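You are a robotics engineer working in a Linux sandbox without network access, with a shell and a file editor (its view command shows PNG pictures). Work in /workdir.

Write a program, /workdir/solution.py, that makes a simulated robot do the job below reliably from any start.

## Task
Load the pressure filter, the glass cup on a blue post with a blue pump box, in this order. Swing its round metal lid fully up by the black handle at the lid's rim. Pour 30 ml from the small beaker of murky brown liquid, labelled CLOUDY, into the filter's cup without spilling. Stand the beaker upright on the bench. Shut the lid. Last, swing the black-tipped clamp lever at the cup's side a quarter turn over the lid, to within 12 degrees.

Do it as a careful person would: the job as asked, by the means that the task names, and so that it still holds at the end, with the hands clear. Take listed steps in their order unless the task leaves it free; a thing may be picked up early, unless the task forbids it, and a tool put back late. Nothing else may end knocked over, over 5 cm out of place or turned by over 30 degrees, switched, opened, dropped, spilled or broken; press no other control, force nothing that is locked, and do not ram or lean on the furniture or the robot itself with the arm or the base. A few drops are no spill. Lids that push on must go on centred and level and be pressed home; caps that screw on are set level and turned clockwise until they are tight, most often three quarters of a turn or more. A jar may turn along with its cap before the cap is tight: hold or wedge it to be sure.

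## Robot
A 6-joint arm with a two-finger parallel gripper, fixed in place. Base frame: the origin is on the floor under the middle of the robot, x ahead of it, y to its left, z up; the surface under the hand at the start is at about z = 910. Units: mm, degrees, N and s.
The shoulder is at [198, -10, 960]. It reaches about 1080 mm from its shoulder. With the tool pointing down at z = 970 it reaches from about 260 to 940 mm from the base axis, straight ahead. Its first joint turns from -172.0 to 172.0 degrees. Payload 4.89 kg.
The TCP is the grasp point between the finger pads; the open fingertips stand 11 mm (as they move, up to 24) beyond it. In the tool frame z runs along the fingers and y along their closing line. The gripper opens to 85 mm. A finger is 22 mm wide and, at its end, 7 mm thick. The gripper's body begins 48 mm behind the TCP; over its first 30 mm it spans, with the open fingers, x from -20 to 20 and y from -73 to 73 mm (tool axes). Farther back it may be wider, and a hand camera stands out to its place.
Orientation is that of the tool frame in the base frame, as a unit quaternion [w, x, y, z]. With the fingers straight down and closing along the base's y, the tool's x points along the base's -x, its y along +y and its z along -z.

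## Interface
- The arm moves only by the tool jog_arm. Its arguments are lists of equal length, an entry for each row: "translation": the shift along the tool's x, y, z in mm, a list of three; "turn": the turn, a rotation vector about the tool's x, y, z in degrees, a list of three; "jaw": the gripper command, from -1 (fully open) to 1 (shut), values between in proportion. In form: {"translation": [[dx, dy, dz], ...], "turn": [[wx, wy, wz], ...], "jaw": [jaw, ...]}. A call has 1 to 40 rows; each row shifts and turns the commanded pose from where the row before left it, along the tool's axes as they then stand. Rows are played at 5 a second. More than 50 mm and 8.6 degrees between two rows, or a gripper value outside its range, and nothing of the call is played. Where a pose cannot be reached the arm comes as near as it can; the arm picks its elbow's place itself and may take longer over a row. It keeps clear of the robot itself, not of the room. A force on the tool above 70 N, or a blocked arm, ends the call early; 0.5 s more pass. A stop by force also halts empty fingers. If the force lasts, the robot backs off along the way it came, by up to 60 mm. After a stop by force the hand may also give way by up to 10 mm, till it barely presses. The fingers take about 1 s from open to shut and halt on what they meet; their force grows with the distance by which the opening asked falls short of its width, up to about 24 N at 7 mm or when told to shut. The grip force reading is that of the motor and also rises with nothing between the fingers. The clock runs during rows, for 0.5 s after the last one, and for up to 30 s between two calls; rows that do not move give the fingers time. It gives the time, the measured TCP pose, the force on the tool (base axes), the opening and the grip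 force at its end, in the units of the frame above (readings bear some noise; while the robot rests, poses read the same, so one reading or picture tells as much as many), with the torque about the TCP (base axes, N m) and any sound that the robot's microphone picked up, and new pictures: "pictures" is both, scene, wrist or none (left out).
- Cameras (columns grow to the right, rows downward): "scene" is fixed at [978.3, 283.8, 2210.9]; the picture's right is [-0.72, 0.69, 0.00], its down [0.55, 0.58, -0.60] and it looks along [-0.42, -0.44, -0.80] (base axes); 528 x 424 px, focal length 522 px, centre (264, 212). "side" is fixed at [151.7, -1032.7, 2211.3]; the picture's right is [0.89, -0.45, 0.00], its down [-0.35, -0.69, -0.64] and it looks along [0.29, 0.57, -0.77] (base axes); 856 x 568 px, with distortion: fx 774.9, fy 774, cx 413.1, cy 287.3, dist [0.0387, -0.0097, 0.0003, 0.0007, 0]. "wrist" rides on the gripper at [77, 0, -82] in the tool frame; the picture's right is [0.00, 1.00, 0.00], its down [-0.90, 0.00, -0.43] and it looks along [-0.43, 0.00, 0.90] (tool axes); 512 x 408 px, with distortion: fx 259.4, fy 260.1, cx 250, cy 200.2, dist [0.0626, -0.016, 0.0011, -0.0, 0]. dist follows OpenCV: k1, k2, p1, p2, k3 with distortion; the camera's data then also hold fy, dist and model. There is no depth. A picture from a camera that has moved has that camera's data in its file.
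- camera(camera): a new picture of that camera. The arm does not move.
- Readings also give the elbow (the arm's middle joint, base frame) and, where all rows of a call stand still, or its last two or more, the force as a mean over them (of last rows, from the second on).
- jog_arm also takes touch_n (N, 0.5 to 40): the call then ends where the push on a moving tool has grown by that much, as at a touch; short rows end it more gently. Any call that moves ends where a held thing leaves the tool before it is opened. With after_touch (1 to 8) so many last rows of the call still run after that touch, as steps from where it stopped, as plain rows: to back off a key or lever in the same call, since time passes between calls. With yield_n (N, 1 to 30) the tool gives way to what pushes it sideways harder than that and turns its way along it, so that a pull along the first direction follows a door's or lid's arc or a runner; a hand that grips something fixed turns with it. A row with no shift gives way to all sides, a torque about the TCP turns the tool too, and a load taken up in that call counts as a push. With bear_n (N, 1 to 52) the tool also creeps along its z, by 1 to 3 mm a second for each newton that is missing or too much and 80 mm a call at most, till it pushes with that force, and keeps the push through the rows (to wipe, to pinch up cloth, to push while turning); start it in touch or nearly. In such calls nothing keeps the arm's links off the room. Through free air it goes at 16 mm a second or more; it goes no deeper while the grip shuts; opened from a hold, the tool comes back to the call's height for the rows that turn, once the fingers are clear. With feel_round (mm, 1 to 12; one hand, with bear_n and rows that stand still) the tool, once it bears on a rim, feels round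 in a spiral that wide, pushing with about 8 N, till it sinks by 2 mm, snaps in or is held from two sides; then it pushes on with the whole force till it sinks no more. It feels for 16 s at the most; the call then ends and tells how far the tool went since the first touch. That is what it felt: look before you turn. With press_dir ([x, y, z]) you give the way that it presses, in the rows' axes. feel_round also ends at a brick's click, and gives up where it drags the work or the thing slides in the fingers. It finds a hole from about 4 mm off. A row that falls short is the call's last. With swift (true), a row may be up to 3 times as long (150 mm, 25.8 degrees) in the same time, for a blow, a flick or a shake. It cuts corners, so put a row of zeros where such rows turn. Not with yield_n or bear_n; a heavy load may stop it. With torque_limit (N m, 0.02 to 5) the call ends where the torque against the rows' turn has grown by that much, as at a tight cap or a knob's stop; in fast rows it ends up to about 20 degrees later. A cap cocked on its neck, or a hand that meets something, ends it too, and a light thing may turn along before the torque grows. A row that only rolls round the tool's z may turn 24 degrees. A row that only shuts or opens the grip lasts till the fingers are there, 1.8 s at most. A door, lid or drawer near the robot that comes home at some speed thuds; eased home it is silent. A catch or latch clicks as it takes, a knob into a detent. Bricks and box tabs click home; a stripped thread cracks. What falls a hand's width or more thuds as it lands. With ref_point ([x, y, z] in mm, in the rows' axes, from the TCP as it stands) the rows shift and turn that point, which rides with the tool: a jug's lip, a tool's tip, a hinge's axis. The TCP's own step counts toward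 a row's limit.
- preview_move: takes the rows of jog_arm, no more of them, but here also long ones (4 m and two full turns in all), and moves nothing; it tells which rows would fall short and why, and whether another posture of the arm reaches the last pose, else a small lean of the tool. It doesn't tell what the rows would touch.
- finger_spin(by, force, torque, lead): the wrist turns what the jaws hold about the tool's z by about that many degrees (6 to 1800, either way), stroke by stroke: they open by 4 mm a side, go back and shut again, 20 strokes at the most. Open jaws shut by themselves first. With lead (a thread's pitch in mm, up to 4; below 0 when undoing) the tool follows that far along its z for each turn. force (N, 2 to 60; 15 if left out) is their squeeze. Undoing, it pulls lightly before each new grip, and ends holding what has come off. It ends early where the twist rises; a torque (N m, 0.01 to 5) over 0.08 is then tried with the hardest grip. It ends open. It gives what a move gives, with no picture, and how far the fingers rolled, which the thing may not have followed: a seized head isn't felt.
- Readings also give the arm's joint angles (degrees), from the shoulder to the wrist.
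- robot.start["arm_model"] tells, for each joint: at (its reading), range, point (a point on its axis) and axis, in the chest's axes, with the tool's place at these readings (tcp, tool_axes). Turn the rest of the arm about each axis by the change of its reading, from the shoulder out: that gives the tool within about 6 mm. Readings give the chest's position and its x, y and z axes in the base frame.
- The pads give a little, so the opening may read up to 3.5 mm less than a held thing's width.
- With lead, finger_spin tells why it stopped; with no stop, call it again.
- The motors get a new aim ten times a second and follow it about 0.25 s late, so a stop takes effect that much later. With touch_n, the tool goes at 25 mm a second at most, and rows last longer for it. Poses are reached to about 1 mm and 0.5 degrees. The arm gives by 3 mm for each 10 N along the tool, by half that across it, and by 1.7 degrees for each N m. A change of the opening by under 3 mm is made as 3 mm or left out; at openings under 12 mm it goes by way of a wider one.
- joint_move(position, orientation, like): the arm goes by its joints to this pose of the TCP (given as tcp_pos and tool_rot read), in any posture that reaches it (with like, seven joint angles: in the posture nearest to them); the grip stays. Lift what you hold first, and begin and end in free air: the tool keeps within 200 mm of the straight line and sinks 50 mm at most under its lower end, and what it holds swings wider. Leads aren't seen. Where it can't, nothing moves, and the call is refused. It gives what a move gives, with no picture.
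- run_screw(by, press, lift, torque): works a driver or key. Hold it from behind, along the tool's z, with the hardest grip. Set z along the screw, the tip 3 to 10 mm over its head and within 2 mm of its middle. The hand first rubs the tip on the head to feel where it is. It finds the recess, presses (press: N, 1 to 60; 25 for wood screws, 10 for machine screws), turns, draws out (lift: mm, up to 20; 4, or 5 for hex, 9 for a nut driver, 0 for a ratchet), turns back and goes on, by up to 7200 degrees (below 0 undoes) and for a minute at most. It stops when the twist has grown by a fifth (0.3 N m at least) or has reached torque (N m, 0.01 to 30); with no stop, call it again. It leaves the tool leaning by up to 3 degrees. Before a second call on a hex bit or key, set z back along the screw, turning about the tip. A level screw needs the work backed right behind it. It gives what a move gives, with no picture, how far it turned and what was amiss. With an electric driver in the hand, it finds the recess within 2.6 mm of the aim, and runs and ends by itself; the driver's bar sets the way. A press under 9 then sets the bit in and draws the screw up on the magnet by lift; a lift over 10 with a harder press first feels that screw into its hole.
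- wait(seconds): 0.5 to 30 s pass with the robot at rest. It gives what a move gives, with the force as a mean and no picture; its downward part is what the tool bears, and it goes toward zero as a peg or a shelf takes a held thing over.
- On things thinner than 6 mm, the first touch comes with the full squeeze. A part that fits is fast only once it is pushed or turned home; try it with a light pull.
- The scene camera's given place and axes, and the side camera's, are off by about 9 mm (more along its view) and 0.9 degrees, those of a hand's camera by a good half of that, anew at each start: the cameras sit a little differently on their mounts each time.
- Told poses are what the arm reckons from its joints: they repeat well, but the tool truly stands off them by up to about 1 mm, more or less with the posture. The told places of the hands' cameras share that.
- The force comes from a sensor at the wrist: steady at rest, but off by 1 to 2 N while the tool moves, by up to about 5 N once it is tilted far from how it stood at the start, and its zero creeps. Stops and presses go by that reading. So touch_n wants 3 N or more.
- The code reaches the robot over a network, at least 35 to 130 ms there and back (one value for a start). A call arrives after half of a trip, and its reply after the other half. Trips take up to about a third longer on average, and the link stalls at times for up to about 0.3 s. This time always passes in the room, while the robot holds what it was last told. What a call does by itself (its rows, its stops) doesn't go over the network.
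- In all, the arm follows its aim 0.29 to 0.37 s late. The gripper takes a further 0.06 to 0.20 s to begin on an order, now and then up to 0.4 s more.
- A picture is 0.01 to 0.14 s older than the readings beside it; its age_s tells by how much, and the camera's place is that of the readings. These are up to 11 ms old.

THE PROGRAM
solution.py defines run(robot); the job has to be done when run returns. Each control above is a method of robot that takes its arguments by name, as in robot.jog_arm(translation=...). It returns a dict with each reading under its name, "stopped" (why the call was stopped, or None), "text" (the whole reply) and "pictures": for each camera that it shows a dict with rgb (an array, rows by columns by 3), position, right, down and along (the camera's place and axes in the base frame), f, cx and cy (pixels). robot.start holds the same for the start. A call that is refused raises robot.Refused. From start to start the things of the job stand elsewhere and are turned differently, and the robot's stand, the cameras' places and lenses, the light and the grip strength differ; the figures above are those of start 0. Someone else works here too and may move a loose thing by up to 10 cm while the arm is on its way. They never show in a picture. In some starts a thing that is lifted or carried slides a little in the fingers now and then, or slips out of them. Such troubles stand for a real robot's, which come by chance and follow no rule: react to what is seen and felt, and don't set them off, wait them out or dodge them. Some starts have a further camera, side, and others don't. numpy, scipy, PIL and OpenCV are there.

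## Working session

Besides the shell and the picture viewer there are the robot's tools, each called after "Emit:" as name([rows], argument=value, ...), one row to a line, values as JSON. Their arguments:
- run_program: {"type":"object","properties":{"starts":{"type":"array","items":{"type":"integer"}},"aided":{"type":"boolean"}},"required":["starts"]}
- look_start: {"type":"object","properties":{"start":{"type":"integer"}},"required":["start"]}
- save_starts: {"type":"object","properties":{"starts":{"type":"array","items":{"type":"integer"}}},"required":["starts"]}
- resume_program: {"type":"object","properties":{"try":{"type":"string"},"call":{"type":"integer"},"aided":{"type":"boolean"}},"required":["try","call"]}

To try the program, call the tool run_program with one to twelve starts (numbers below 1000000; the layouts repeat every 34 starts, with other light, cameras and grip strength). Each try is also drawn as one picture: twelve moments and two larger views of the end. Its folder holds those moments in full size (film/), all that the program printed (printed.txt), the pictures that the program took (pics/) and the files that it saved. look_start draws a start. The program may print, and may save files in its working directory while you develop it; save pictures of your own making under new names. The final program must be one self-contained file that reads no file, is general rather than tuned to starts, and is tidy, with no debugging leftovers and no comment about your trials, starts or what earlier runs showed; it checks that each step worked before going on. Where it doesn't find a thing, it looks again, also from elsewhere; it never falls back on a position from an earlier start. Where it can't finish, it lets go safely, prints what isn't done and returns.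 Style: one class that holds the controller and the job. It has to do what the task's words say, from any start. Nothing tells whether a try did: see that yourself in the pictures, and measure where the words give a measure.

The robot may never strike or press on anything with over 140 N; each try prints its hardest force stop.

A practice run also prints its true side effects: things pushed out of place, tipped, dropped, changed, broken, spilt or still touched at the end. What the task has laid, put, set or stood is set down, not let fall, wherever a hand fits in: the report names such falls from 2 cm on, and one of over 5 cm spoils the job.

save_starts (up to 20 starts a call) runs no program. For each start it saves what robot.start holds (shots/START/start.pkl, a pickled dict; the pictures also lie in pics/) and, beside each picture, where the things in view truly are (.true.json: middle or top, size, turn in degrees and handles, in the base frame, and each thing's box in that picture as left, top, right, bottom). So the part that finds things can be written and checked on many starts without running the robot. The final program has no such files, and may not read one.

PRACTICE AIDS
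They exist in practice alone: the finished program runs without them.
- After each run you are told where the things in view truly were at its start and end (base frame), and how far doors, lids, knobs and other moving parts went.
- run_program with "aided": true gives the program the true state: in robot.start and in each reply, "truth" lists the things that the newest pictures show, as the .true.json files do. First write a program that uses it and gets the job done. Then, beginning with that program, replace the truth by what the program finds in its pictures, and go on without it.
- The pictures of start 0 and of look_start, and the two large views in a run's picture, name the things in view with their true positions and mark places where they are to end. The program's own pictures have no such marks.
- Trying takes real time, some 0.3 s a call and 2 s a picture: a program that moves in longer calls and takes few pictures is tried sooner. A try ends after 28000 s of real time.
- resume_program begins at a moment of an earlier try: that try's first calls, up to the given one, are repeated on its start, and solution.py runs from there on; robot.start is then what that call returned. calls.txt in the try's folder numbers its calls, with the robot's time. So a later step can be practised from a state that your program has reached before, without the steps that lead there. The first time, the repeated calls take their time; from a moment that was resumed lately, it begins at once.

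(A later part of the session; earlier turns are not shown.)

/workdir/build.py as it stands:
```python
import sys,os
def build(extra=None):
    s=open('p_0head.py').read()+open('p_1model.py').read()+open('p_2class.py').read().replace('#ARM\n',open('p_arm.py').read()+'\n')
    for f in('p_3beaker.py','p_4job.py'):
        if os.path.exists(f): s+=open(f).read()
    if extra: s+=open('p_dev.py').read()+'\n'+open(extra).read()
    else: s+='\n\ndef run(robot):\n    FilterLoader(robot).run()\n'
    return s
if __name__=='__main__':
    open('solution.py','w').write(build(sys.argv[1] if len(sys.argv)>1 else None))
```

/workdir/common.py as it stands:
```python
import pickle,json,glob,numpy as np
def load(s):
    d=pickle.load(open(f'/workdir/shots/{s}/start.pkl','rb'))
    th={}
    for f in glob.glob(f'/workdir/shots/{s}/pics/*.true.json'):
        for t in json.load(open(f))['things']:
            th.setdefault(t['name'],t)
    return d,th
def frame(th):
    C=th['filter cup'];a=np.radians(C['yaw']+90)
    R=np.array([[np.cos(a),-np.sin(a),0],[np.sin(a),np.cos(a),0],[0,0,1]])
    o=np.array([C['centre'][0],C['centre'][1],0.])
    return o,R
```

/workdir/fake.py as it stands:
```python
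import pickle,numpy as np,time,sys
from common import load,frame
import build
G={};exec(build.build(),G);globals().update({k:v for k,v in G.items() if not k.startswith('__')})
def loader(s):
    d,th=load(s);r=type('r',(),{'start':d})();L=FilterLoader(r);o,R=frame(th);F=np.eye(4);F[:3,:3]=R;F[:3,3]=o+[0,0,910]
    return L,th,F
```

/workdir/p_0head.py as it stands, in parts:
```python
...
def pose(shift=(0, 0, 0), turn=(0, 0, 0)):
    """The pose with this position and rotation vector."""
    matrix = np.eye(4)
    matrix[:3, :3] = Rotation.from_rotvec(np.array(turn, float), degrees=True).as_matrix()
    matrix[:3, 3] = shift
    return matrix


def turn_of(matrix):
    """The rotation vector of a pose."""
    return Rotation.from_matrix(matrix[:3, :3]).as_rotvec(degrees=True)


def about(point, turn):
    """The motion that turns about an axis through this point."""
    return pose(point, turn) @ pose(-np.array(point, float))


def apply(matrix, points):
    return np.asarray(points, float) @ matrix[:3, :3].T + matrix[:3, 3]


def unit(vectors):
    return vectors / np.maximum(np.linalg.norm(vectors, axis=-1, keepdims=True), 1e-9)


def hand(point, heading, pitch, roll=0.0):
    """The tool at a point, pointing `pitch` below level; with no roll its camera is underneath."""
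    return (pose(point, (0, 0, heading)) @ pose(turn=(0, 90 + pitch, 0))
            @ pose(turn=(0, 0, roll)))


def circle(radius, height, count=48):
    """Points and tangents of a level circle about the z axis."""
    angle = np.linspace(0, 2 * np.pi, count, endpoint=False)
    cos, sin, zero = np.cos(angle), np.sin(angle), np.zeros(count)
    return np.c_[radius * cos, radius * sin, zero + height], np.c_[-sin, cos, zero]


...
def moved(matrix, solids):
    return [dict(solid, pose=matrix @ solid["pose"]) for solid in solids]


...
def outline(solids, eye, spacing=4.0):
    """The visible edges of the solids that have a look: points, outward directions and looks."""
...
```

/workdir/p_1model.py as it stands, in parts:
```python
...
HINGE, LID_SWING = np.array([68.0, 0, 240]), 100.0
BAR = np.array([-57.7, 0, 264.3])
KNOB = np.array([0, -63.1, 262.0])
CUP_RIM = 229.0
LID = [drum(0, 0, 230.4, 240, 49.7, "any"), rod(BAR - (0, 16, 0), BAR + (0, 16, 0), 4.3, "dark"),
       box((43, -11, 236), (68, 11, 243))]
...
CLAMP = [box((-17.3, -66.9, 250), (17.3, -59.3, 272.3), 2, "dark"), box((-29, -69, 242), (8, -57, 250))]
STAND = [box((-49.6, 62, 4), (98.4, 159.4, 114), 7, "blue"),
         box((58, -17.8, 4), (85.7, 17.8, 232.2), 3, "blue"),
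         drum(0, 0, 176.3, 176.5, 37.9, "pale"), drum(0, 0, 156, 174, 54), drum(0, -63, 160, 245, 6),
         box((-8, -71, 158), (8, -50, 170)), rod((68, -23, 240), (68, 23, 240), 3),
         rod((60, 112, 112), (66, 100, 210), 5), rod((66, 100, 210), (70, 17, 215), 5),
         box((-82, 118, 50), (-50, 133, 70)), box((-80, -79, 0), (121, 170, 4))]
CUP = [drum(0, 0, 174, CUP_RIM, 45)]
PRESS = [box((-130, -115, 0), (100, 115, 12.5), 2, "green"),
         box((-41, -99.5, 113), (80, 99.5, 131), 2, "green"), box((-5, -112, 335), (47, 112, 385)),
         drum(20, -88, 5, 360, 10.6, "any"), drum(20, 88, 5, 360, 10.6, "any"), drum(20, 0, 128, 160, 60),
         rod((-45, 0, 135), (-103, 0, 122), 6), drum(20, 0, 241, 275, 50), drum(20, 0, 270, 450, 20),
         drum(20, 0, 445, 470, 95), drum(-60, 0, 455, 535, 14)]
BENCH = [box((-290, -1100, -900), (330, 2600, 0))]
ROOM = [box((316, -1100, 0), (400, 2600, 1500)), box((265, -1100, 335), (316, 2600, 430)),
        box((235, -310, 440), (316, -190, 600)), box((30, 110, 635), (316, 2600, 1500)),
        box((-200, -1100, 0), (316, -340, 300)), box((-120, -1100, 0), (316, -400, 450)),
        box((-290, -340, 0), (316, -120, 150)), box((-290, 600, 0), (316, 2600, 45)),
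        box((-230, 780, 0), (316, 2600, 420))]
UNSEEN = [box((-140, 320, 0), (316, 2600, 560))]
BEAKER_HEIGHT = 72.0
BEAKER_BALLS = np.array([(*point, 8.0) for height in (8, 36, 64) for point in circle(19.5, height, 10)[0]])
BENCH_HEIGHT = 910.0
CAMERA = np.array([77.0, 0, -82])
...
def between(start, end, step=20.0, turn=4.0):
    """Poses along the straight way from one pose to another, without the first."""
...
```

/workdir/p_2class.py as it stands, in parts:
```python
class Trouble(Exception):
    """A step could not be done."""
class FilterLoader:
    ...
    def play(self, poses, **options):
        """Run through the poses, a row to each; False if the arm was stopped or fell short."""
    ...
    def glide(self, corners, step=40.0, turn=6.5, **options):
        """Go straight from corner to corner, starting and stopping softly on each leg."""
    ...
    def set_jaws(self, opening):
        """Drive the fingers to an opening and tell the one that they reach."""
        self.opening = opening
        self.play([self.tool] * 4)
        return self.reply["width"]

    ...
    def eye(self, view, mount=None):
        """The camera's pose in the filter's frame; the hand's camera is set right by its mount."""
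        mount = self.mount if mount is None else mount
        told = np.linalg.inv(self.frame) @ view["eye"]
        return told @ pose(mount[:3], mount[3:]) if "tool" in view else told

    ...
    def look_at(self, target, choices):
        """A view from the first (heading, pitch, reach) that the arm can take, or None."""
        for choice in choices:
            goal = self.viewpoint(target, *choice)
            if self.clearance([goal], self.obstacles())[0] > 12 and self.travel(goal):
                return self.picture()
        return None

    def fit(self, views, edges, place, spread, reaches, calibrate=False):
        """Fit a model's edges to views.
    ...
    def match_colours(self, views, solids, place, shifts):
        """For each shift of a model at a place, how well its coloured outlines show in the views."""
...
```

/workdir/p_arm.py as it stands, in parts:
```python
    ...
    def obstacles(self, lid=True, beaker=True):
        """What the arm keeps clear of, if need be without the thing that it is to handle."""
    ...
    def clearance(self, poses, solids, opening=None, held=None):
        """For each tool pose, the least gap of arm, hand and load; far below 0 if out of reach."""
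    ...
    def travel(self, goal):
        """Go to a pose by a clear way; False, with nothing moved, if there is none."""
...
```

View /workdir/v/m.png

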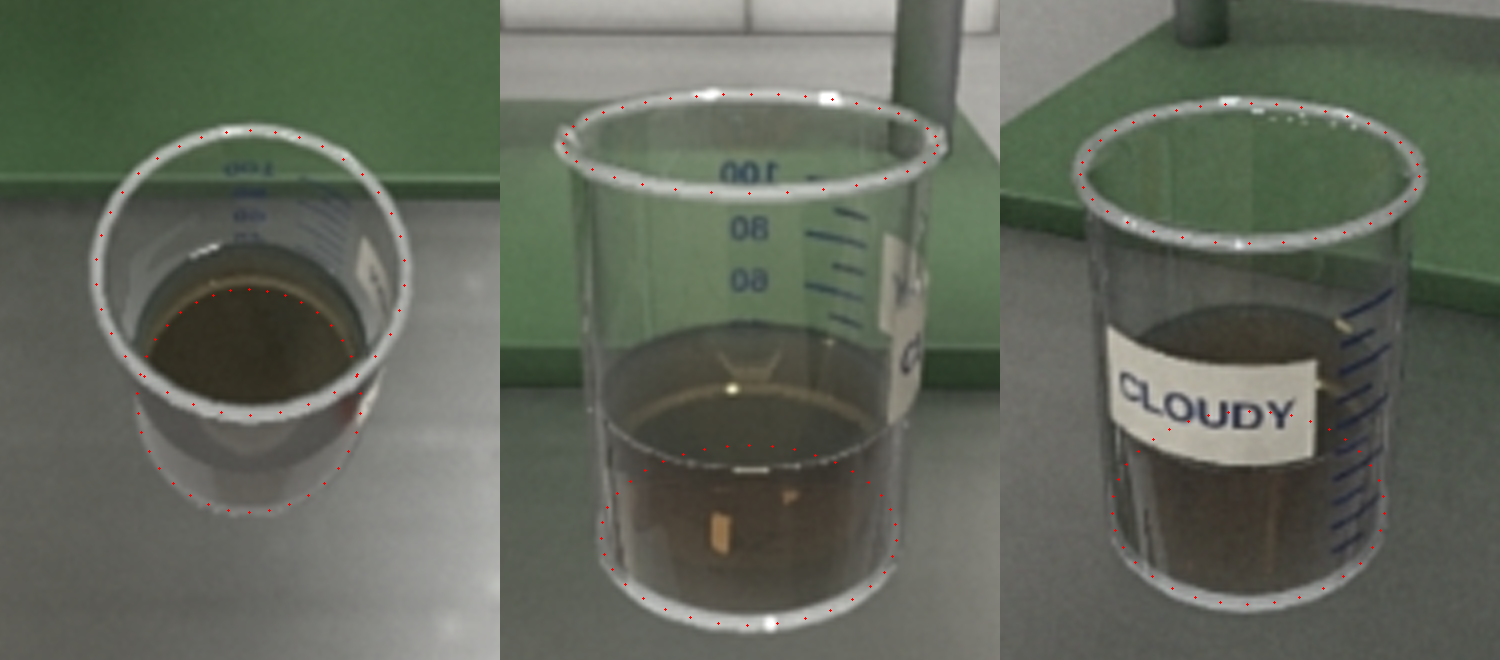

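```bash
cd /workdir
python3 - <<'E'
s=open('p_1model.py').read()
s=s.replace("BEAKER_HEIGHT = 72.0\nBEAKER_BALLS = np.array([(*point, 8.0) for height in (8, 36, 64) for point in circle(19.5, height, 10)[0]])","BEAKER_HEIGHT, BEAKER_RIM, BEAKER_WIDTH = 71.8, 27.5, 53.0\nBEAKER_BALLS = np.array([(*point, 6.0) for height in (6, 26, 46, 67) for point in circle(22, height, 12)[0]])")
s+='''

def beaker_edges(eye):
    """The bright rings of the beaker: its whole rim and the near side of its foot."""
    rim, foot = circle(BEAKER_RIM, BEAKER_HEIGHT, 64), circle(25.9, 2.0, 64)
    near = foot[0][:, :2] @ unit(eye[:2]) > 10
    points, tangents = np.r_[rim[0], foot[0][near]], np.r_[rim[1], foot[1][near]]
    return points, unit(np.cross(tangents, points - eye)), np.array(["line"] * len(points))
'''
open('p_1model.py','w').write(s)
E
cat > p_3beaker.py <<'E'

    # The lid and the clamp

    def joint_angle(self, views, parts, pivot, axis, span):
        """The angle within a span at which a part with a black handle shows best in the views."""
        def place(angle):
            return about(pivot, np.multiply(axis, angle))

        angles = np.arange(span[0], span[1] + 1, 3.0)
        scores = [self.match_colours(views, parts, place(angle), np.zeros((1, 3)))[0] for angle in angles]
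        coarse = angles[int(np.argmax(scores))]
        fitted, share = self.fit(views, lambda eye: outline(parts, eye, 2.5),
                                 lambda v: place(coarse + v[0]), [5.0], (5, 3))
        return turn_of(fitted) @ axis if share > 0.35 else None

    def measure_lid(self):
        """Look at the lid and note how far it is open."""
        for choices in ([(0, 40, 260), (0, 50, 260)], [(25, 45, 250), (15, 35, 280)], [(-25, 45, 250)]):
            view = self.look_at((20, 0, 285), choices)
            angle = None if view is None else self.joint_angle([view], LID, HINGE, (0, 1, 0), (-3, 105))
            if angle is not None:
                self.lid = float(np.clip(angle, 0, LID_SWING))
                return angle
        raise Trouble("the lid could not be made out")

    def measure_clamp(self):
        """Look at the clamp and note how far it is turned."""
        for choices in ([(0, 80, 190), (0, 70, 190)], [(25, 70, 190), (25, 60, 190)], [(-25, 65, 190)]):
            view = self.look_at(KNOB, choices)
            angle = None if view is None else self.joint_angle([view], CLAMP, KNOB, (0, 0, -1), (-12, 102))
            if angle is not None:
                self.clamp = float(angle)
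                return angle
        raise Trouble("the clamp could not be made out")

    def take_handle(self, grip, opening, thickness):
        """Slide the fingers over a handle and shut them; False, and back out, if it isn't between."""
        self.set_jaws(opening)
        if not self.travel(grip @ pose((0, 0, -45))):
            raise Trouble("there is no clear way to a handle")
        if self.glide([grip], step=15, touch_n=10) and abs(self.set_jaws(0) - thickness) < 4:
            return True
        self.leave_handle(opening)
        return False

    def leave_handle(self, opening):
        self.set_jaws(opening)
        self.glide([self.tool @ pose((0, 0, -45))], step=20)

    def swing_lid(self, goal):
        """Swing the lid by its handle to an angle; the round bar turns a little in the fingers."""
        def grip(angle, shut_pitch, open_pitch, roll):
            pitch = np.interp(angle, [0, LID_SWING], [shut_pitch, open_pitch])
            return hand(apply(about(HINGE, (0, angle, 0)), BAR), 0, pitch, roll) @ pose((0, 0, -11))

        def room(style):
            path = [grip(angle, *style) for angle in np.linspace(0, LID_SWING, 11)]
            path += [end @ pose((0, 0, -45)) for end in (path[0], path[-1])]
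            return min(self.clearance(path, self.obstacles(lid=False), 22).min(), 10)

        style = max(((shut, lifted, roll) for lifted in (65, 60, 55, 50, 45) for shut in (25, 35, 45)
                     for roll in (90, -90)), key=room)
        if room(style) < 2:
            raise Trouble("the lid's handle is out of reach")
        if not self.take_handle(grip(self.lid, *style), 22, 7.5):
            return
        slow = np.sign(goal - self.lid) * min(8.0, abs(goal - self.lid) / 2)
        angles = np.r_[np.linspace(self.lid, self.lid + slow / 2, 4)[1:],
                       np.linspace(self.lid + slow / 2, goal - slow, 24)[1:],
                       np.linspace(goal - slow, goal, 9)[1:]]
        self.play([grip(angle, *style) for angle in angles])
        self.lid = float(np.clip(goal, 0, LID_SWING))
        self.leave_handle(22)

    def swing_clamp(self, goal):
        """Turn the clamp by its black tip to an angle."""
        def grip(angle, heading, pitch):
            return about(KNOB, (0, 0, -angle)) @ hand(KNOB, heading, pitch) @ pose((0, 0, -16))

        def room(style):
            path = [grip(angle, *style) for angle in np.linspace(0, 90, 7)]
            path += [end @ pose((0, 0, -45)) for end in (path[0], path[-1])]
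            return min(self.clearance(path, self.fixed, 26).min(), 20)

        style = max(((heading, pitch) for pitch in (90, 80, 100, 70, 110) for heading in (0, 180)), key=room)
        if room(style) < 2:
            raise Trouble("the clamp is out of reach")
        if not self.take_handle(grip(self.clamp, *style), 26, 6.5):
            return
        self.play([grip(angle, *style) for angle in np.linspace(self.clamp, goal, 24)[1:]])
        self.clamp = goal
        self.leave_handle(26)

    # The beaker

    def fit_standing(self, views, spot, reaches=(10, 6, 3)):
        """The place of a beaker that stands near a spot, and the share of its rings that shows."""
        place, share = self.fit(views, beaker_edges, lambda v: pose((spot[0] + v[0], spot[1] + v[1], 0)),
                                [10, 10], reaches)
        return place[:3, 3], share

    def grasps(self):
        """Tool poses round the standing beaker, the best first; the camera sees it from the side."""
        styles = [(heading, pitch) for pitch in (45, 50, 55, 60, 65) for heading in range(-105, 106, 3)]
        poses = [hand(self.beaker + (0, 0, GRIP_HEIGHT), *style) for style in styles]
        solids = self.obstacles(beaker=False)
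        gaps = np.min([self.clearance([pose((0, 0, lift)) @ each @ pose((0, 0, -back)) for each in poses],
                                      solids, GRIP_OPENING) for lift, back in ((0, 0), (0, 45), (25, 0))], 0)
        merit = [min(gap, 20) - 0.25 * abs(pitch - 52) - 0.05 * abs(heading)
                 for gap, (heading, pitch) in zip(gaps, styles)]
        return [poses[k] for k in np.argsort(merit)[::-1] if gaps[k] > 4]

    def pour_pose(self, tilt, heading, held):
        """The tool's pose that tips the beaker away from the hand, with its lip low in the cup's mouth."""
        facing = np.linalg.inv(held)[:3, 2]
        sag = min(BEAKER_HEIGHT * np.cos(np.radians(tilt)), 36 / np.tan(np.radians(max(tilt, 1))))
        beaker = (pose(turn=(0, 0, heading)) @ pose((-12, 0, CUP_RIM + 13 + max(sag, 0)), (0, tilt, 0))
                  @ pose((-BEAKER_RIM, 0, -BEAKER_HEIGHT), (0, 0, -np.degrees(np.arctan2(facing[1], facing[0])))))
        return pose((-8, 0, 0)) @ beaker @ np.linalg.inv(held)
E
sed -i 's/^BENCH_HEIGHT = 910.0/BENCH_HEIGHT = 910.0\nGRIP_HEIGHT, GRIP_OPENING = 42.0, 72.0/' p_1model.py
cat > t7.py <<'E'
from fake import *
for s in range(34):
    L,th,F=loader(s);L.frame=F;L.fixed=BENCH+ROOM+moved(pose((0,460,0)),PRESS)
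    got={}
    L.take_handle=lambda g,*a: got.update(g=g) or False
    o=[]
    for lid in(0,100):
        L.lid=lid;L.swing_lid(100-lid);o.append(round(np.degrees(np.arcsin(-got['g'][2,2]))))
    o.append(round(got['g'][1,0]))
    L.lid=0;L.swing_clamp(90);o.append(got['g'][:3,2].round(1).tolist()+[round(got['g'][0,0])])
    L.lid=100;L.beaker=apply(np.linalg.inv(F),th['small beaker']['centre'])*[1,1,0];g=L.grasps()[0];held=np.linalg.inv(g)@pose(L.beaker)
    sol=L.obstacles(beaker=False)
    print(s,o,'grasp',round(np.degrees(np.arctan2(g[1,2],g[0,2]))),round(np.degrees(np.arcsin(-g[2,2]))),'pour',{h:round(L.clearance([L.pour_pose(t,h,held) for t in range(0,91,6)],sol,52,held).min()) for h in(-120,-105,-90,-75,-60,-45,45,60,75,90,105)}.values())
E
python3 t7.py | sed 's/dict_values//'
```

```text
0 [25, 65, 1, [0.0, 0.0, -1.0, -1]] grasp 0 50 pour ([-999, -4, -6, -6, -2, -999, -999, -8, -10, -10, -10])
1 [25, 65, 1, [0.0, 0.0, -1.0, -1]] grasp 0 50 pour ([-999, -4, -6, -6, -2, -3, -3, -8, -10, -10, -10])
2 [25, 65, 1, [0.0, 0.0, -1.0, -1]] grasp 0 50 pour ([-999, -4, -6, -6, -2, -3, -3, -8, -10, -10, -10])
3 [25, 65, 1, [0.0, 0.0, -1.0, -1]] grasp 12 50 pour ([-999, -4, -6, -6, -2, -3, -999, -8, -10, -10, -10])
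4 [25, 65, 1, [0.0, 0.0, -1.0, -1]] grasp 51 50 pour ([-12, -4, -6, -6, -2, -3, -3, -10, -10, -10, -10])
5 [25, 65, 1, [0.0, 0.0, -1.0, -1]] grasp 72 50 pour ([-999, -999, -6, -6, -2, -999, -999, -999, -10, -10, -10])
6 [25, 65, 1, [0.0, 0.0, -1.0, -1]] grasp 0 50 pour ([-999, -999, -6, -6, -2, -3, -999, -999, -10, -10, -10])
7 [25, 65, 1, [0.0, 0.0, -1.0, -1]] grasp 0 50 pour ([-12, -4, -6, -6, -2, -3, -3, -8, -10, -10, -10])
8 [25, 65, 1, [0.0, 0.0, -1.0, -1]] grasp 0 50 pour ([-999, -4, -6, -6, -2, -3, -3, -8, -10, -10, -10])
9 [25, 65, 1, [0.0, 0.0, -1.0, -1]] grasp 0 50 pour ([-12, -4, -6, -6, -2, -3, -3, -8, -10, -10, -10])
10 [25, 65, 1, [0.0, 0.0, -1.0, -1]] grasp -3 50 pour ([-12, -4, -6, -6, -999, -999, -3, -9, -10, -10, -999])
11 [25, 65, 1, [0.0, 0.0, -1.0, -1]] grasp 0 50 pour ([-999, -4, -6, -6, -999, -999, -999, -8, -10, -10, -999])
12 [25, 65, 1, [0.0, 0.0, -1.0, -1]] grasp -15 50 pour ([-999, -4, -6, -6, -2, -3, -999, -9, -10, -9, -10])
13 [25, 65, 1, [0.0, 0.0, -1.0, -1]] grasp 15 50 pour ([-12, -4, -6, -6, -2, -3, -3, -9, -10, -9, -10])
14 [25, 65, 1, [0.0, 0.0, -1.0, -1]] grasp 0 50 pour ([-999, -4, -6, -6, -999, -999, -999, -8, -10, -10, -999])
15 [25, 65, 1, [0.0, 0.0, -1.0, -1]] grasp 42 55 pour ([-10, -11, -15, -13, -8, -999, -10, -8, -10, -10, -10])
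16 [25, 65, 1, [0.0, 0.0, -1.0, -1]] grasp 0 50 pour ([-999, -999, -6, -6, -2, -3, -999, -8, -10, -10, -10])
17 [25, 65, 1, [0.0, 0.0, -1.0, -1]] grasp 0 50 pour ([-999, -4, -6, -6, -2, -3, -3, -8, -10, -10, -10])
18 [25, 65, 1, [0.0, 0.0, -1.0, -1]] grasp -18 50 pour ([-12, -4, -6, -6, -999, -999, -3, -8, -10, -10, -999])
19 [25, 65, 1, [0.0, 0.0, -1.0, -1]] grasp 0 50 pour ([-999, -4, -6, -6, -2, -3, -3, -8, -10, -10, -10])
20 [25, 65, 1, [0.0, 0.0, -1.0, -1]] grasp 0 50 pour ([-12, -4, -6, -6, -2, -3, -3, -8, -10, -10, -10])
21 [25, 65, 1, [0.0, 0.0, -1.0, -1]] grasp 12 50 pour ([-999, -4, -6, -6, -2, -999, -999, -8, -10, -10, -10])
22 [25, 65, 1, [0.0, 0.0, -1.0, -1]] grasp 0 50 pour ([-999, -999, -6, -6, -2, -3, -999, -999, -10, -10, -10])
23 [25, 65, 1, [0.0, 0.0, -1.0, -1]] grasp -30 50 pour ([-12, -4, -6, -6, -2, -999, -3, -8, -10, -10, -999])
24 [25, 60, 1, [0.0, 0.0, -1.0, -1]] grasp 0 50 pour ([-999, -999, -999, -6, -2, -999, -999, -999, -999, -10, -10])
25 [25, 65, 1, [0.0, 0.0, -1.0, -1]] grasp 0 50 pour ([-12, -4, -6, -6, -2, -3, -3, -8, -10, -10, -10])
26 [25, 65, 1, [0.0, 0.0, -1.0, -1]] grasp 0 50 pour ([-12, -4, -6, -6, -2, -999, -3, -8, -10, -10, -10])
27 [25, 65, 1, [0.0, 0.0, -1.0, -1]] grasp -18 55 pour ([-10, -11, -15, -13, -8, -10, -10, -8, -10, -10, -10])
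28 [25, 65, 1, [0.0, 0.0, -1.0, -1]] grasp 42 50 pour ([-999, -4, -6, -6, -2, -3, -3, -8, -10, -10, -10])
29 [25, 65, 1, [0.0, 0.0, -1.0, -1]] grasp 0 50 pour ([-12, -4, -6, -6, -2, -3, -3, -8, -10, -10, -10])
30 [25, 65, 1, [0.0, 0.0, -1.0, -1]] grasp 0 50 pour ([-999, -4, -6, -6, -2, -3, -3, -8, -10, -10, -10])
31 [25, 65, 1, [0.0, 0.0, -1.0, -1]] grasp -15 50 pour ([-12, -4, -6, -6, -999, -999, -3, -9, -10, -9, -999])
32 [25, 65, 1, [0.0, 0.0, -1.0, -1]] grasp 0 50 pour ([-999, -4, -6, -6, -2, -999, -999, -8, -10, -10, -10])
33 [25, 65, 1, [0.0, 0.0, -1.0, -1]] grasp -69 50 pour ([-12, -4, -6, -6, -2, -999, -3, -10, -10, -10, -10])
```

```bash
cd /workdir; cat > t8.py <<'E'
from fake import *
L,th,F=loader(25);L.frame=F;L.fixed=BENCH+ROOM+moved(pose((0,460,0)),PRESS);L.lid=100
def pp(tilt,heading,skew,held,dx,lift):
    sag=min(BEAKER_HEIGHT*np.cos(np.radians(tilt)),38/np.tan(np.radians(max(tilt,1))))
    b=pose((dx,0,0),(0,0,heading))@pose((-10,0,CUP_RIM+lift+max(sag,0)),(0,tilt,0))@pose((-BEAKER_RIM,0,-BEAKER_HEIGHT),(0,0,skew))
    return b@np.linalg.inv(held)
for pitch in(45,55):
  held=np.linalg.inv(hand((0,0,42),0,pitch));sol=L.obstacles()
  parts={'lid':moved(about(HINGE,(0,100,0)),LID),'clamp':CLAMP,'cup':CUP,'stand':STAND}
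  if pitch==45:
    for h in(-90,-60):
      print(h,{k:[round(x) for x in L.clearance([pp(t,h,0,held,-8,13) for t in range(0,91,10)],v,52,held)] for k,v in parts.items()})
  print('pitch',pitch,'rows skew, cols heading',list(range(-180,180,15)))
  for skew in(-90,-60,-45,-30,-15,0,15,30,45,60,90):
    print(skew,[max(-99,round(L.clearance([pp(t,h,skew,held,-12,15) for t in range(0,86,7)],sol,52,held).min())) for h in range(-180,180,15)])
E
python3 t8.py
```

```text
-90 {'lid': [23, 24, 24, 23, 19, 16, 14, 13, 11, 10], 'clamp': [66, 75, 78, 77, 72, 71, 59, 40, 21, 2], 'cup': [13, 14, 15, 15, 11, 14, 13, 13, 15, 12], 'stand': [46, 50, 54, 55, 49, 47, 47, 47, 44, 28]}
-60 {'lid': [53, 56, 59, 60, 55, 48, 37, 27, 18, 10], 'clamp': [61, 70, 74, 73, 68, 66, 61, 42, 24, 5], 'cup': [13, 14, 15, 16, 14, 15, 15, 16, 15, 12], 'stand': [62, 66, 67, 69, 61, 57, 59, 63, 49, 32]}
pitch 45 rows skew, cols heading [-180, -165, -150, -135, -120, -105, -90, -75, -60, -45, -30, -15, 0, 15, 30, 45, 60, 75, 90, 105, 120, 135, 150, 165]
-90 [-99, -99, -99, -99, -99, -99, -99, -99, -99, -99, -99, -99, -99, -17, -17, -99, -99, -99, -14, -14, -16, -17, -17, -29]
-60 [-24, -99, -99, -99, -99, -99, -99, -99, -99, -99, -99, -99, -7, 5, 7, 3, -6, -10, -10, -9, -9, -6, -11, -20]
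-45 [-99, -99, -99, -99, -99, -99, -99, -34, -99, -99, -99, -99, -5, 5, 11, 2, -5, -10, -9, -11, -10, -5, -19, -22]
-30 [-99, -99, -99, -99, -99, -99, -11, -11, -19, -23, -19, -10, -3, 5, 13, 2, -6, -10, -10, -9, -9, -13, -20, -99]
-15 [-99, -99, -99, -99, -99, -3, 0, 0, 5, 0, -4, -2, -2, 3, 12, 2, -6, -10, -9, -11, -10, -16, -99, -99]
0 [-99, -99, -99, -99, -9, 5, 13, 15, 15, 15, 7, 1, -1, 1, 6, 0, -7, -10, -10, -9, -9, -99, -99, -99]
15 [-99, -99, -99, -16, -5, 11, 13, 14, 15, 15, 12, 3, -2, -2, -4, -5, -7, -10, -9, -11, -14, -99, -99, -99]
30 [-99, -99, -20, -13, 8, 10, 12, 12, 12, 14, 15, 5, -5, -10, -19, -23, -19, -11, -11, -15, -99, -99, -99, -99]
45 [-99, -22, -19, 0, 6, 6, 7, 7, 8, 9, 7, -1, -12, -15, -99, -99, -99, -99, -17, -99, -99, -99, -99, -99]
60 [-24, -20, -11, 2, 5, 5, 5, 2, 2, 3, -3, -16, -17, -15, -99, -99, -99, -99, -99, -99, -99, -99, -99, -99]
90 [-17, -17, -17, -17, -16, -14, -99, -99, -99, -16, -25, -27, -30, -99, -99, -99, -99, -99, -99, -99, -99, -99, -99, -99]
pitch 55 rows skew, cols heading [-180, -165, -150, -135, -120, -105, -90, -75, -60, -45, -30, -15, 0, 15, 30, 45, 60, 75, 90, 105, 120, 135, 150, 165]
-90 [-25, -99, -99, -99, -99, -99, -99, -99, -99, -99, -99, -99, -99, -20, -16, -99, -99, -99, -99, -16, -16, -16, -16, -16]
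-60 [-20, -20, -99, -99, -99, -99, -19, -39, -99, -99, -99, -99, -99, -8, 4, 3, -99, -99, -10, -9, -9, -6, -11, -20]
-45 [-21, -99, -99, -99, -99, -99, -17, -26, -99, -99, -99, -99, -99, -8, 3, 2, -5, -10, -9, -11, -10, -5, -16, -18]
-30 [-99, -99, -99, -99, -99, -6, -7, -10, -23, -36, -99, -99, -99, -8, 2, 3, -6, -10, -10, -9, -9, -10, -18, -20]
-15 [-99, -99, -99, -99, -15, 0, -2, -1, -1, -15, -25, -27, -22, -11, 0, 2, -8, -10, -9, -11, -10, -12, -16, -99]
0 [-99, -99, -99, -15, -5, 1, -2, -1, 1, 4, -10, -19, -22, -19, -10, 0, -6, -10, -10, -9, -9, -15, -99, -99]
15 [-99, -99, -99, -12, -3, 2, -2, -2, 1, 8, 0, -11, -22, -27, -25, -15, -7, -10, -9, -11, -15, -99, -99, -99]
30 [-99, -99, -18, -10, 6, 3, -3, -3, -1, 6, 2, -8, -22, -99, -99, -99, -23, -10, -10, -9, -11, -99, -99, -99]
45 [-99, -18, -16, -3, 7, 3, -4, -4, -2, 4, -3, -8, -20, -99, -99, -99, -99, -26, -17, -20, -99, -99, -99, -99]
60 [-20, -20, -11, 2, 4, 3, -99, -99, -4, -1, -12, -16, -16, -99, -99, -99, -99, -99, -19, -99, -99, -99, -99, -20]
90 [-16, -16, -16, -16, -16, -21, -99, -99, -99, -26, -30, -30, -25, -99, -99, -99, -99, -99, -99, -99, -99, -99, -99, -20]
```

```bash
cd /workdir && ls && cat build.py && cat p_0head.py
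```

```text
ba0.py
build.py
common.py
devlib.py
envfit.py
fake.py
fit0.py
geo.py
logs.py
mont.py
p_0head.py
p_1model.py
p_2class.py
p_3beaker.py
p_arm.py
p_dev.py
pics
runs
shots
showlog.py
solution.py
start0
summ.py
t1.py
t2.py
t3.py
t4.py
t5.py
t6.py
t7.py
t8.py
v
x1.py
import sys,os
def build(extra=None):
    s=open('p_0head.py').read()+open('p_1model.py').read()+open('p_2class.py').read().replace('#ARM\n',open('p_arm.py').read()+'\n')
    for f in('p_3beaker.py','p_4job.py'):
        if os.path.exists(f): s+=open(f).read()
    if extra: s+=open('p_dev.py').read()+'\n'+open(extra).read()
    else: s+='\n\ndef run(robot):\n    FilterLoader(robot).run()\n'
    return s
if __name__=='__main__':
    open('solution.py','w').write(build(sys.argv[1] if len(sys.argv)>1 else None))
"""Load the pressure filter: open its lid, pour in 30 ml from the beaker, shut and clamp it.

Units are mm, degrees, N and ml.  A pose is a 4 x 4 matrix.  The filter's frame has its origin on
the bench under the middle of the cup, x towards the lid's hinge, y towards the pump box and z up.
"""
import cv2
import numpy as np
from scipy.optimize import brentq, least_squares
from scipy.spatial.transform import Rotation


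def pose(shift=(0, 0, 0), turn=(0, 0, 0)):
    """The pose with this position and rotation vector."""
    matrix = np.eye(4)
    matrix[:3, :3] = Rotation.from_rotvec(np.array(turn, float), degrees=True).as_matrix()
    matrix[:3, 3] = shift
    return matrix


def turn_of(matrix):
    """The rotation vector of a pose."""
    return Rotation.from_matrix(matrix[:3, :3]).as_rotvec(degrees=True)


def about(point, turn):
    """The motion that turns about an axis through this point."""
    return pose(point, turn) @ pose(-np.array(point, float))


def apply(matrix, points):
    return np.asarray(points, float) @ matrix[:3, :3].T + matrix[:3, 3]


def unit(vectors):
    return vectors / np.maximum(np.linalg.norm(vectors, axis=-1, keepdims=True), 1e-9)


def hand(point, heading, pitch, roll=0.0):
    """The tool at a point, pointing `pitch` below level; with no roll its camera is underneath."""
    return (pose(point, (0, 0, heading)) @ pose(turn=(0, 90 + pitch, 0))
            @ pose(turn=(0, 0, roll)))


def circle(radius, height, count=48):
    """Points and tangents of a level circle about the z axis."""
    angle = np.linspace(0, 2 * np.pi, count, endpoint=False)
    cos, sin, zero = np.cos(angle), np.sin(angle), np.zeros(count)
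    return np.c_[radius * cos, radius * sin, zero + height], np.c_[-sin, cos, zero]


def box(low, high, rounding=0.0, look=None):
    """A solid is a box, swollen by `radius` in its own x and y and by `rounding` all round."""
    low, high = np.array(low, float), np.array(high, float)
    return dict(pose=pose((low + high) / 2), half=(high - low) / 2 - rounding, radius=0.0,
                rounding=rounding, look=look)


def drum(x, y, bottom, top, radius, look=None):
    return dict(pose=pose((x, y, (bottom + top) / 2)), half=np.array([0, 0, (top - bottom) / 2]),
                radius=radius, rounding=0.0, look=look)


def rod(start, end, radius, look=None):
    start, end = np.array(start, float), np.array(end, float)
    frame = pose((start + end) / 2)
    frame[:3, :3] = Rotation.align_vectors([end - start], [[0, 0, 1]])[0].as_matrix()
    return dict(pose=frame, half=np.array([0, 0, np.linalg.norm(end - start) / 2]), radius=0.0,
                rounding=radius, look=look)


def moved(matrix, solids):
    return [dict(solid, pose=matrix @ solid["pose"]) for solid in solids]


def distance(points, solids):
    """The signed distance from each point to the nearest of the solids."""
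    nearest = np.full(points.shape[:-1], np.inf)
    for solid in solids:
        over = np.abs((points - solid["pose"][:3, 3]) @ solid["pose"][:3, :3]) - solid["half"]
        x, y, z = over[..., 0], over[..., 1], over[..., 2]
        flat = (np.hypot(np.maximum(x, 0), np.maximum(y, 0)) + np.minimum(np.maximum(x, y), 0)
                - solid["radius"])
        full = np.hypot(np.maximum(flat, 0), np.maximum(z, 0)) + np.minimum(np.maximum(flat, z), 0)
        nearest = np.minimum(nearest, full - solid["rounding"])
    return nearest


def hidden(points, eye, solids):
    """Which of the points have a solid between them and the eye."""
    steps = np.r_[np.arange(1.5, 20, 1.5), np.arange(20, 260, 4)]
    towards = unit(eye - points)
    return distance(points[:, None] + towards[:, None] * steps[:, None], solids).min(1) < -0.3


def outline(solids, eye, spacing=4.0):
    """The visible edges of the solids that have a look: points, outward directions and looks."""
    found = []
    for solid in (s for s in solids if s["look"]):
        half, frame, lines = solid["half"], solid["pose"], []
        for axis in np.flatnonzero(half > 0):
            count = int(np.clip(2 * half[axis] / spacing, 2, 16))
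            along = np.eye(3)[axis]
            run = np.linspace(-1, 1, 2 * count + 1)[1::2, None] * along * half[axis]
            corners = {tuple(half * (1 - along) * np.roll([0, a, b], axis) + 0.0)
                       for a in (-1, 1) for b in (-1, 1)}
            lines += [(run + corner, np.tile(along, (count, 1)),
                       solid["radius"] + solid["rounding"]) for corner in corners]
        if solid["radius"]:
            lines += [(*circle(solid["radius"], z), 0.0) for z in (-half[2], half[2])]
        for points, tangents, radius in lines:
            points, tangents = apply(frame, points), tangents @ frame[:3, :3].T
            sight = points - eye
            across = unit(np.cross(tangents, sight))
            reach = np.linalg.norm(np.cross(tangents, sight), axis=1, keepdims=True)
            lean = radius / np.maximum(reach, radius + 1)
            back = unit(np.cross(tangents, across))
            for side in (-1, 1):
                out = side * across * np.sqrt(1 - lean ** 2) + back * lean
                rim = points + radius * out
                free = ~hidden(rim + out, eye, solids) & (distance(rim + out, solids) > 0.3)
                free &= ~hidden(rim + 0.1 * out, eye, solids)
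                found += [(p, o, solid["look"]) for p, o in zip(rim[free], out[free])]
    points, outward, looks = zip(*found) if found else ((), (), ())
    return np.reshape(points, (-1, 3)), np.reshape(outward, (-1, 3)), np.array(looks, str)


def project(view, eye, points):
    """The pixels of the points for this picture's lens at the pose `eye`; NaN behind it."""
    local = (np.asarray(points, float) - eye[:3, 3]) @ eye[:3, :3]
    depth = np.where(local[..., 2] > 1, local[..., 2], np.nan)
    x, y = local[..., 0] / depth, local[..., 1] / depth
    k1, k2, p1, p2, k3 = view["dist"]
    r2 = np.minimum(x * x + y * y, 3.0)
    gain = 1 + r2 * (k1 + r2 * (k2 + r2 * k3))
    return np.stack([x * gain + 2 * p1 * x * y + p2 * (r2 + 2 * x * x),
                     y * gain + p1 * (r2 + 2 * y * y) + 2 * p2 * x * y],
                    -1) * view["focal"] + view["centre"]


def sample(image, pixels):
    """The image's values at the pixels; NaN outside it."""
    flat = np.nan_to_num(pixels.reshape(-1, 2), nan=-9.0).clip(-9, 9999).astype(np.float32)
    count = len(flat)
    flat = np.pad(flat, ((0, 1024 - count % 1024), (0, 0))).reshape(-1, 1024, 2)
    values = cv2.remap(image, flat, None, cv2.INTER_LINEAR, borderValue=(np.nan,) * 4)
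    return values.reshape(-1, *image.shape[2:])[:count].reshape(pixels.shape[:-1] + image.shape[2:])


def ray_to_level(view, eye, pixel, height):
    """Where the line of sight through a pixel meets a level plane; None if it points upward."""
    ideal = cv2.undistortPoints(((pixel - view["centre"]) / view["focal"]).reshape(1, 1, 2),
                                np.eye(3), view["dist"]).ravel()
    ray = eye[:3, :3] @ np.r_[ideal, 1]
    return eye[:3, 3] + ray * (height - eye[2, 3]) / ray[2] if ray[2] < -0.1 else None


def make_view(picture):
    """A picture with its lens, its camera's pose and a map of how well each pixel has each look."""
    eye = pose(picture["position"])
    eye[:3, :3] = Rotation.from_matrix(
        np.array([picture["right"], picture["down"], picture["along"]]).T).as_matrix()
    rgb = cv2.GaussianBlur(picture["rgb"].astype(np.float32), (0, 0), 0.7)
    log = np.log(rgb + 10)
    tint = log - log.mean(2, keepdims=True)
    lit = (rgb.min(2) > 50) & (rgb.max(2) < 245)
    plain = tint[lit] if lit.sum() > 500 else tint.reshape(-1, 3)
    cast = np.median(plain, 0)
    for _ in range(3):
        off = np.linalg.norm(plain - cast, axis=1)
        cast = np.median(plain[off <= np.quantile(off, 0.5)], 0)
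    red, green, blue = np.moveaxis(tint - cast, 2, 0)
    grey = rgb.mean(2)
    level = np.median(grey[lit]) if lit.any() else 100.0
    ridge = grey - cv2.morphologyEx(grey, cv2.MORPH_OPEN, np.ones((5, 5)))
    maps = dict(blue=np.minimum((blue - red - 0.2) / 0.2, (blue - green) / 0.06),
                green=(np.minimum(green - red, green - blue) - 0.1) / 0.12,
                dark=(0.6 - grey / level) / 0.2, line=ridge / 25,
                brown=np.minimum((red - blue - 0.08) / 0.2, (red - green + 0.06) / 0.06))
    return dict(rgb=rgb, log=log - cast.astype(np.float32), eye=eye,
                maps={look: values.clip(0, 1).astype(np.float32) for look, values in maps.items()},
                focal=np.array([picture["f"], picture.get("fy") or picture["f"]], float),
                centre=np.array([picture["cx"], picture["cy"]]) - 0.5,
                dist=np.zeros(5) if picture.get("dist") is None else np.array(picture["dist"], float))


def snap_to_edges(view, eye, points, outward, looks, reach):
    """Search across each edge for its look: which were found, their pixels and their normals."""
    pixels = project(view, eye, points)
    normals = unit(project(view, eye, points + 0.2 * outward) - pixels)
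    offsets = np.arange(-reach - 2.5, reach + 2.51, 0.5)
    profile = sample(view["rgb"], pixels[:, None] + normals[:, None] * offsets[:, None])
    rise, offsets = profile[:, 7:-3] - profile[:, 3:-7], offsets[5:-5]
    grey = profile.mean(2)
    responses = dict(dark=rise.mean(2), pale=-rise.mean(2), blue=rise[..., 0] - rise[..., 2],
                     green=(rise[..., 0] + rise[..., 2]) / 2 - rise[..., 1] + 0.2 * rise.mean(2),
                     line=grey[:, 5:-5] - 0.25 * (grey[:, :-10] + grey[:, 10:])
                     - 0.5 * np.maximum(grey[:, :-10], grey[:, 10:]))
    response = np.select([looks[:, None] == look for look in responses], list(responses.values()),
                         np.abs(rise).mean(2))
    seen = np.isfinite(response).all(1)
    response = np.nan_to_num(response)
    best = np.argmax(response * np.exp(-0.5 * (offsets / reach) ** 2), 1).clip(1, len(offsets) - 2)
    before, peak, after = (response[np.arange(len(best)), best + k] for k in (-1, 0, 1))
    shift = offsets[best] + 0.25 * ((after - before) / np.maximum(2 * peak - before - after, 1e-3)).clip(-2, 2)
    return seen, seen & (peak > 6), pixels + normals * shift[:, None], normals
```

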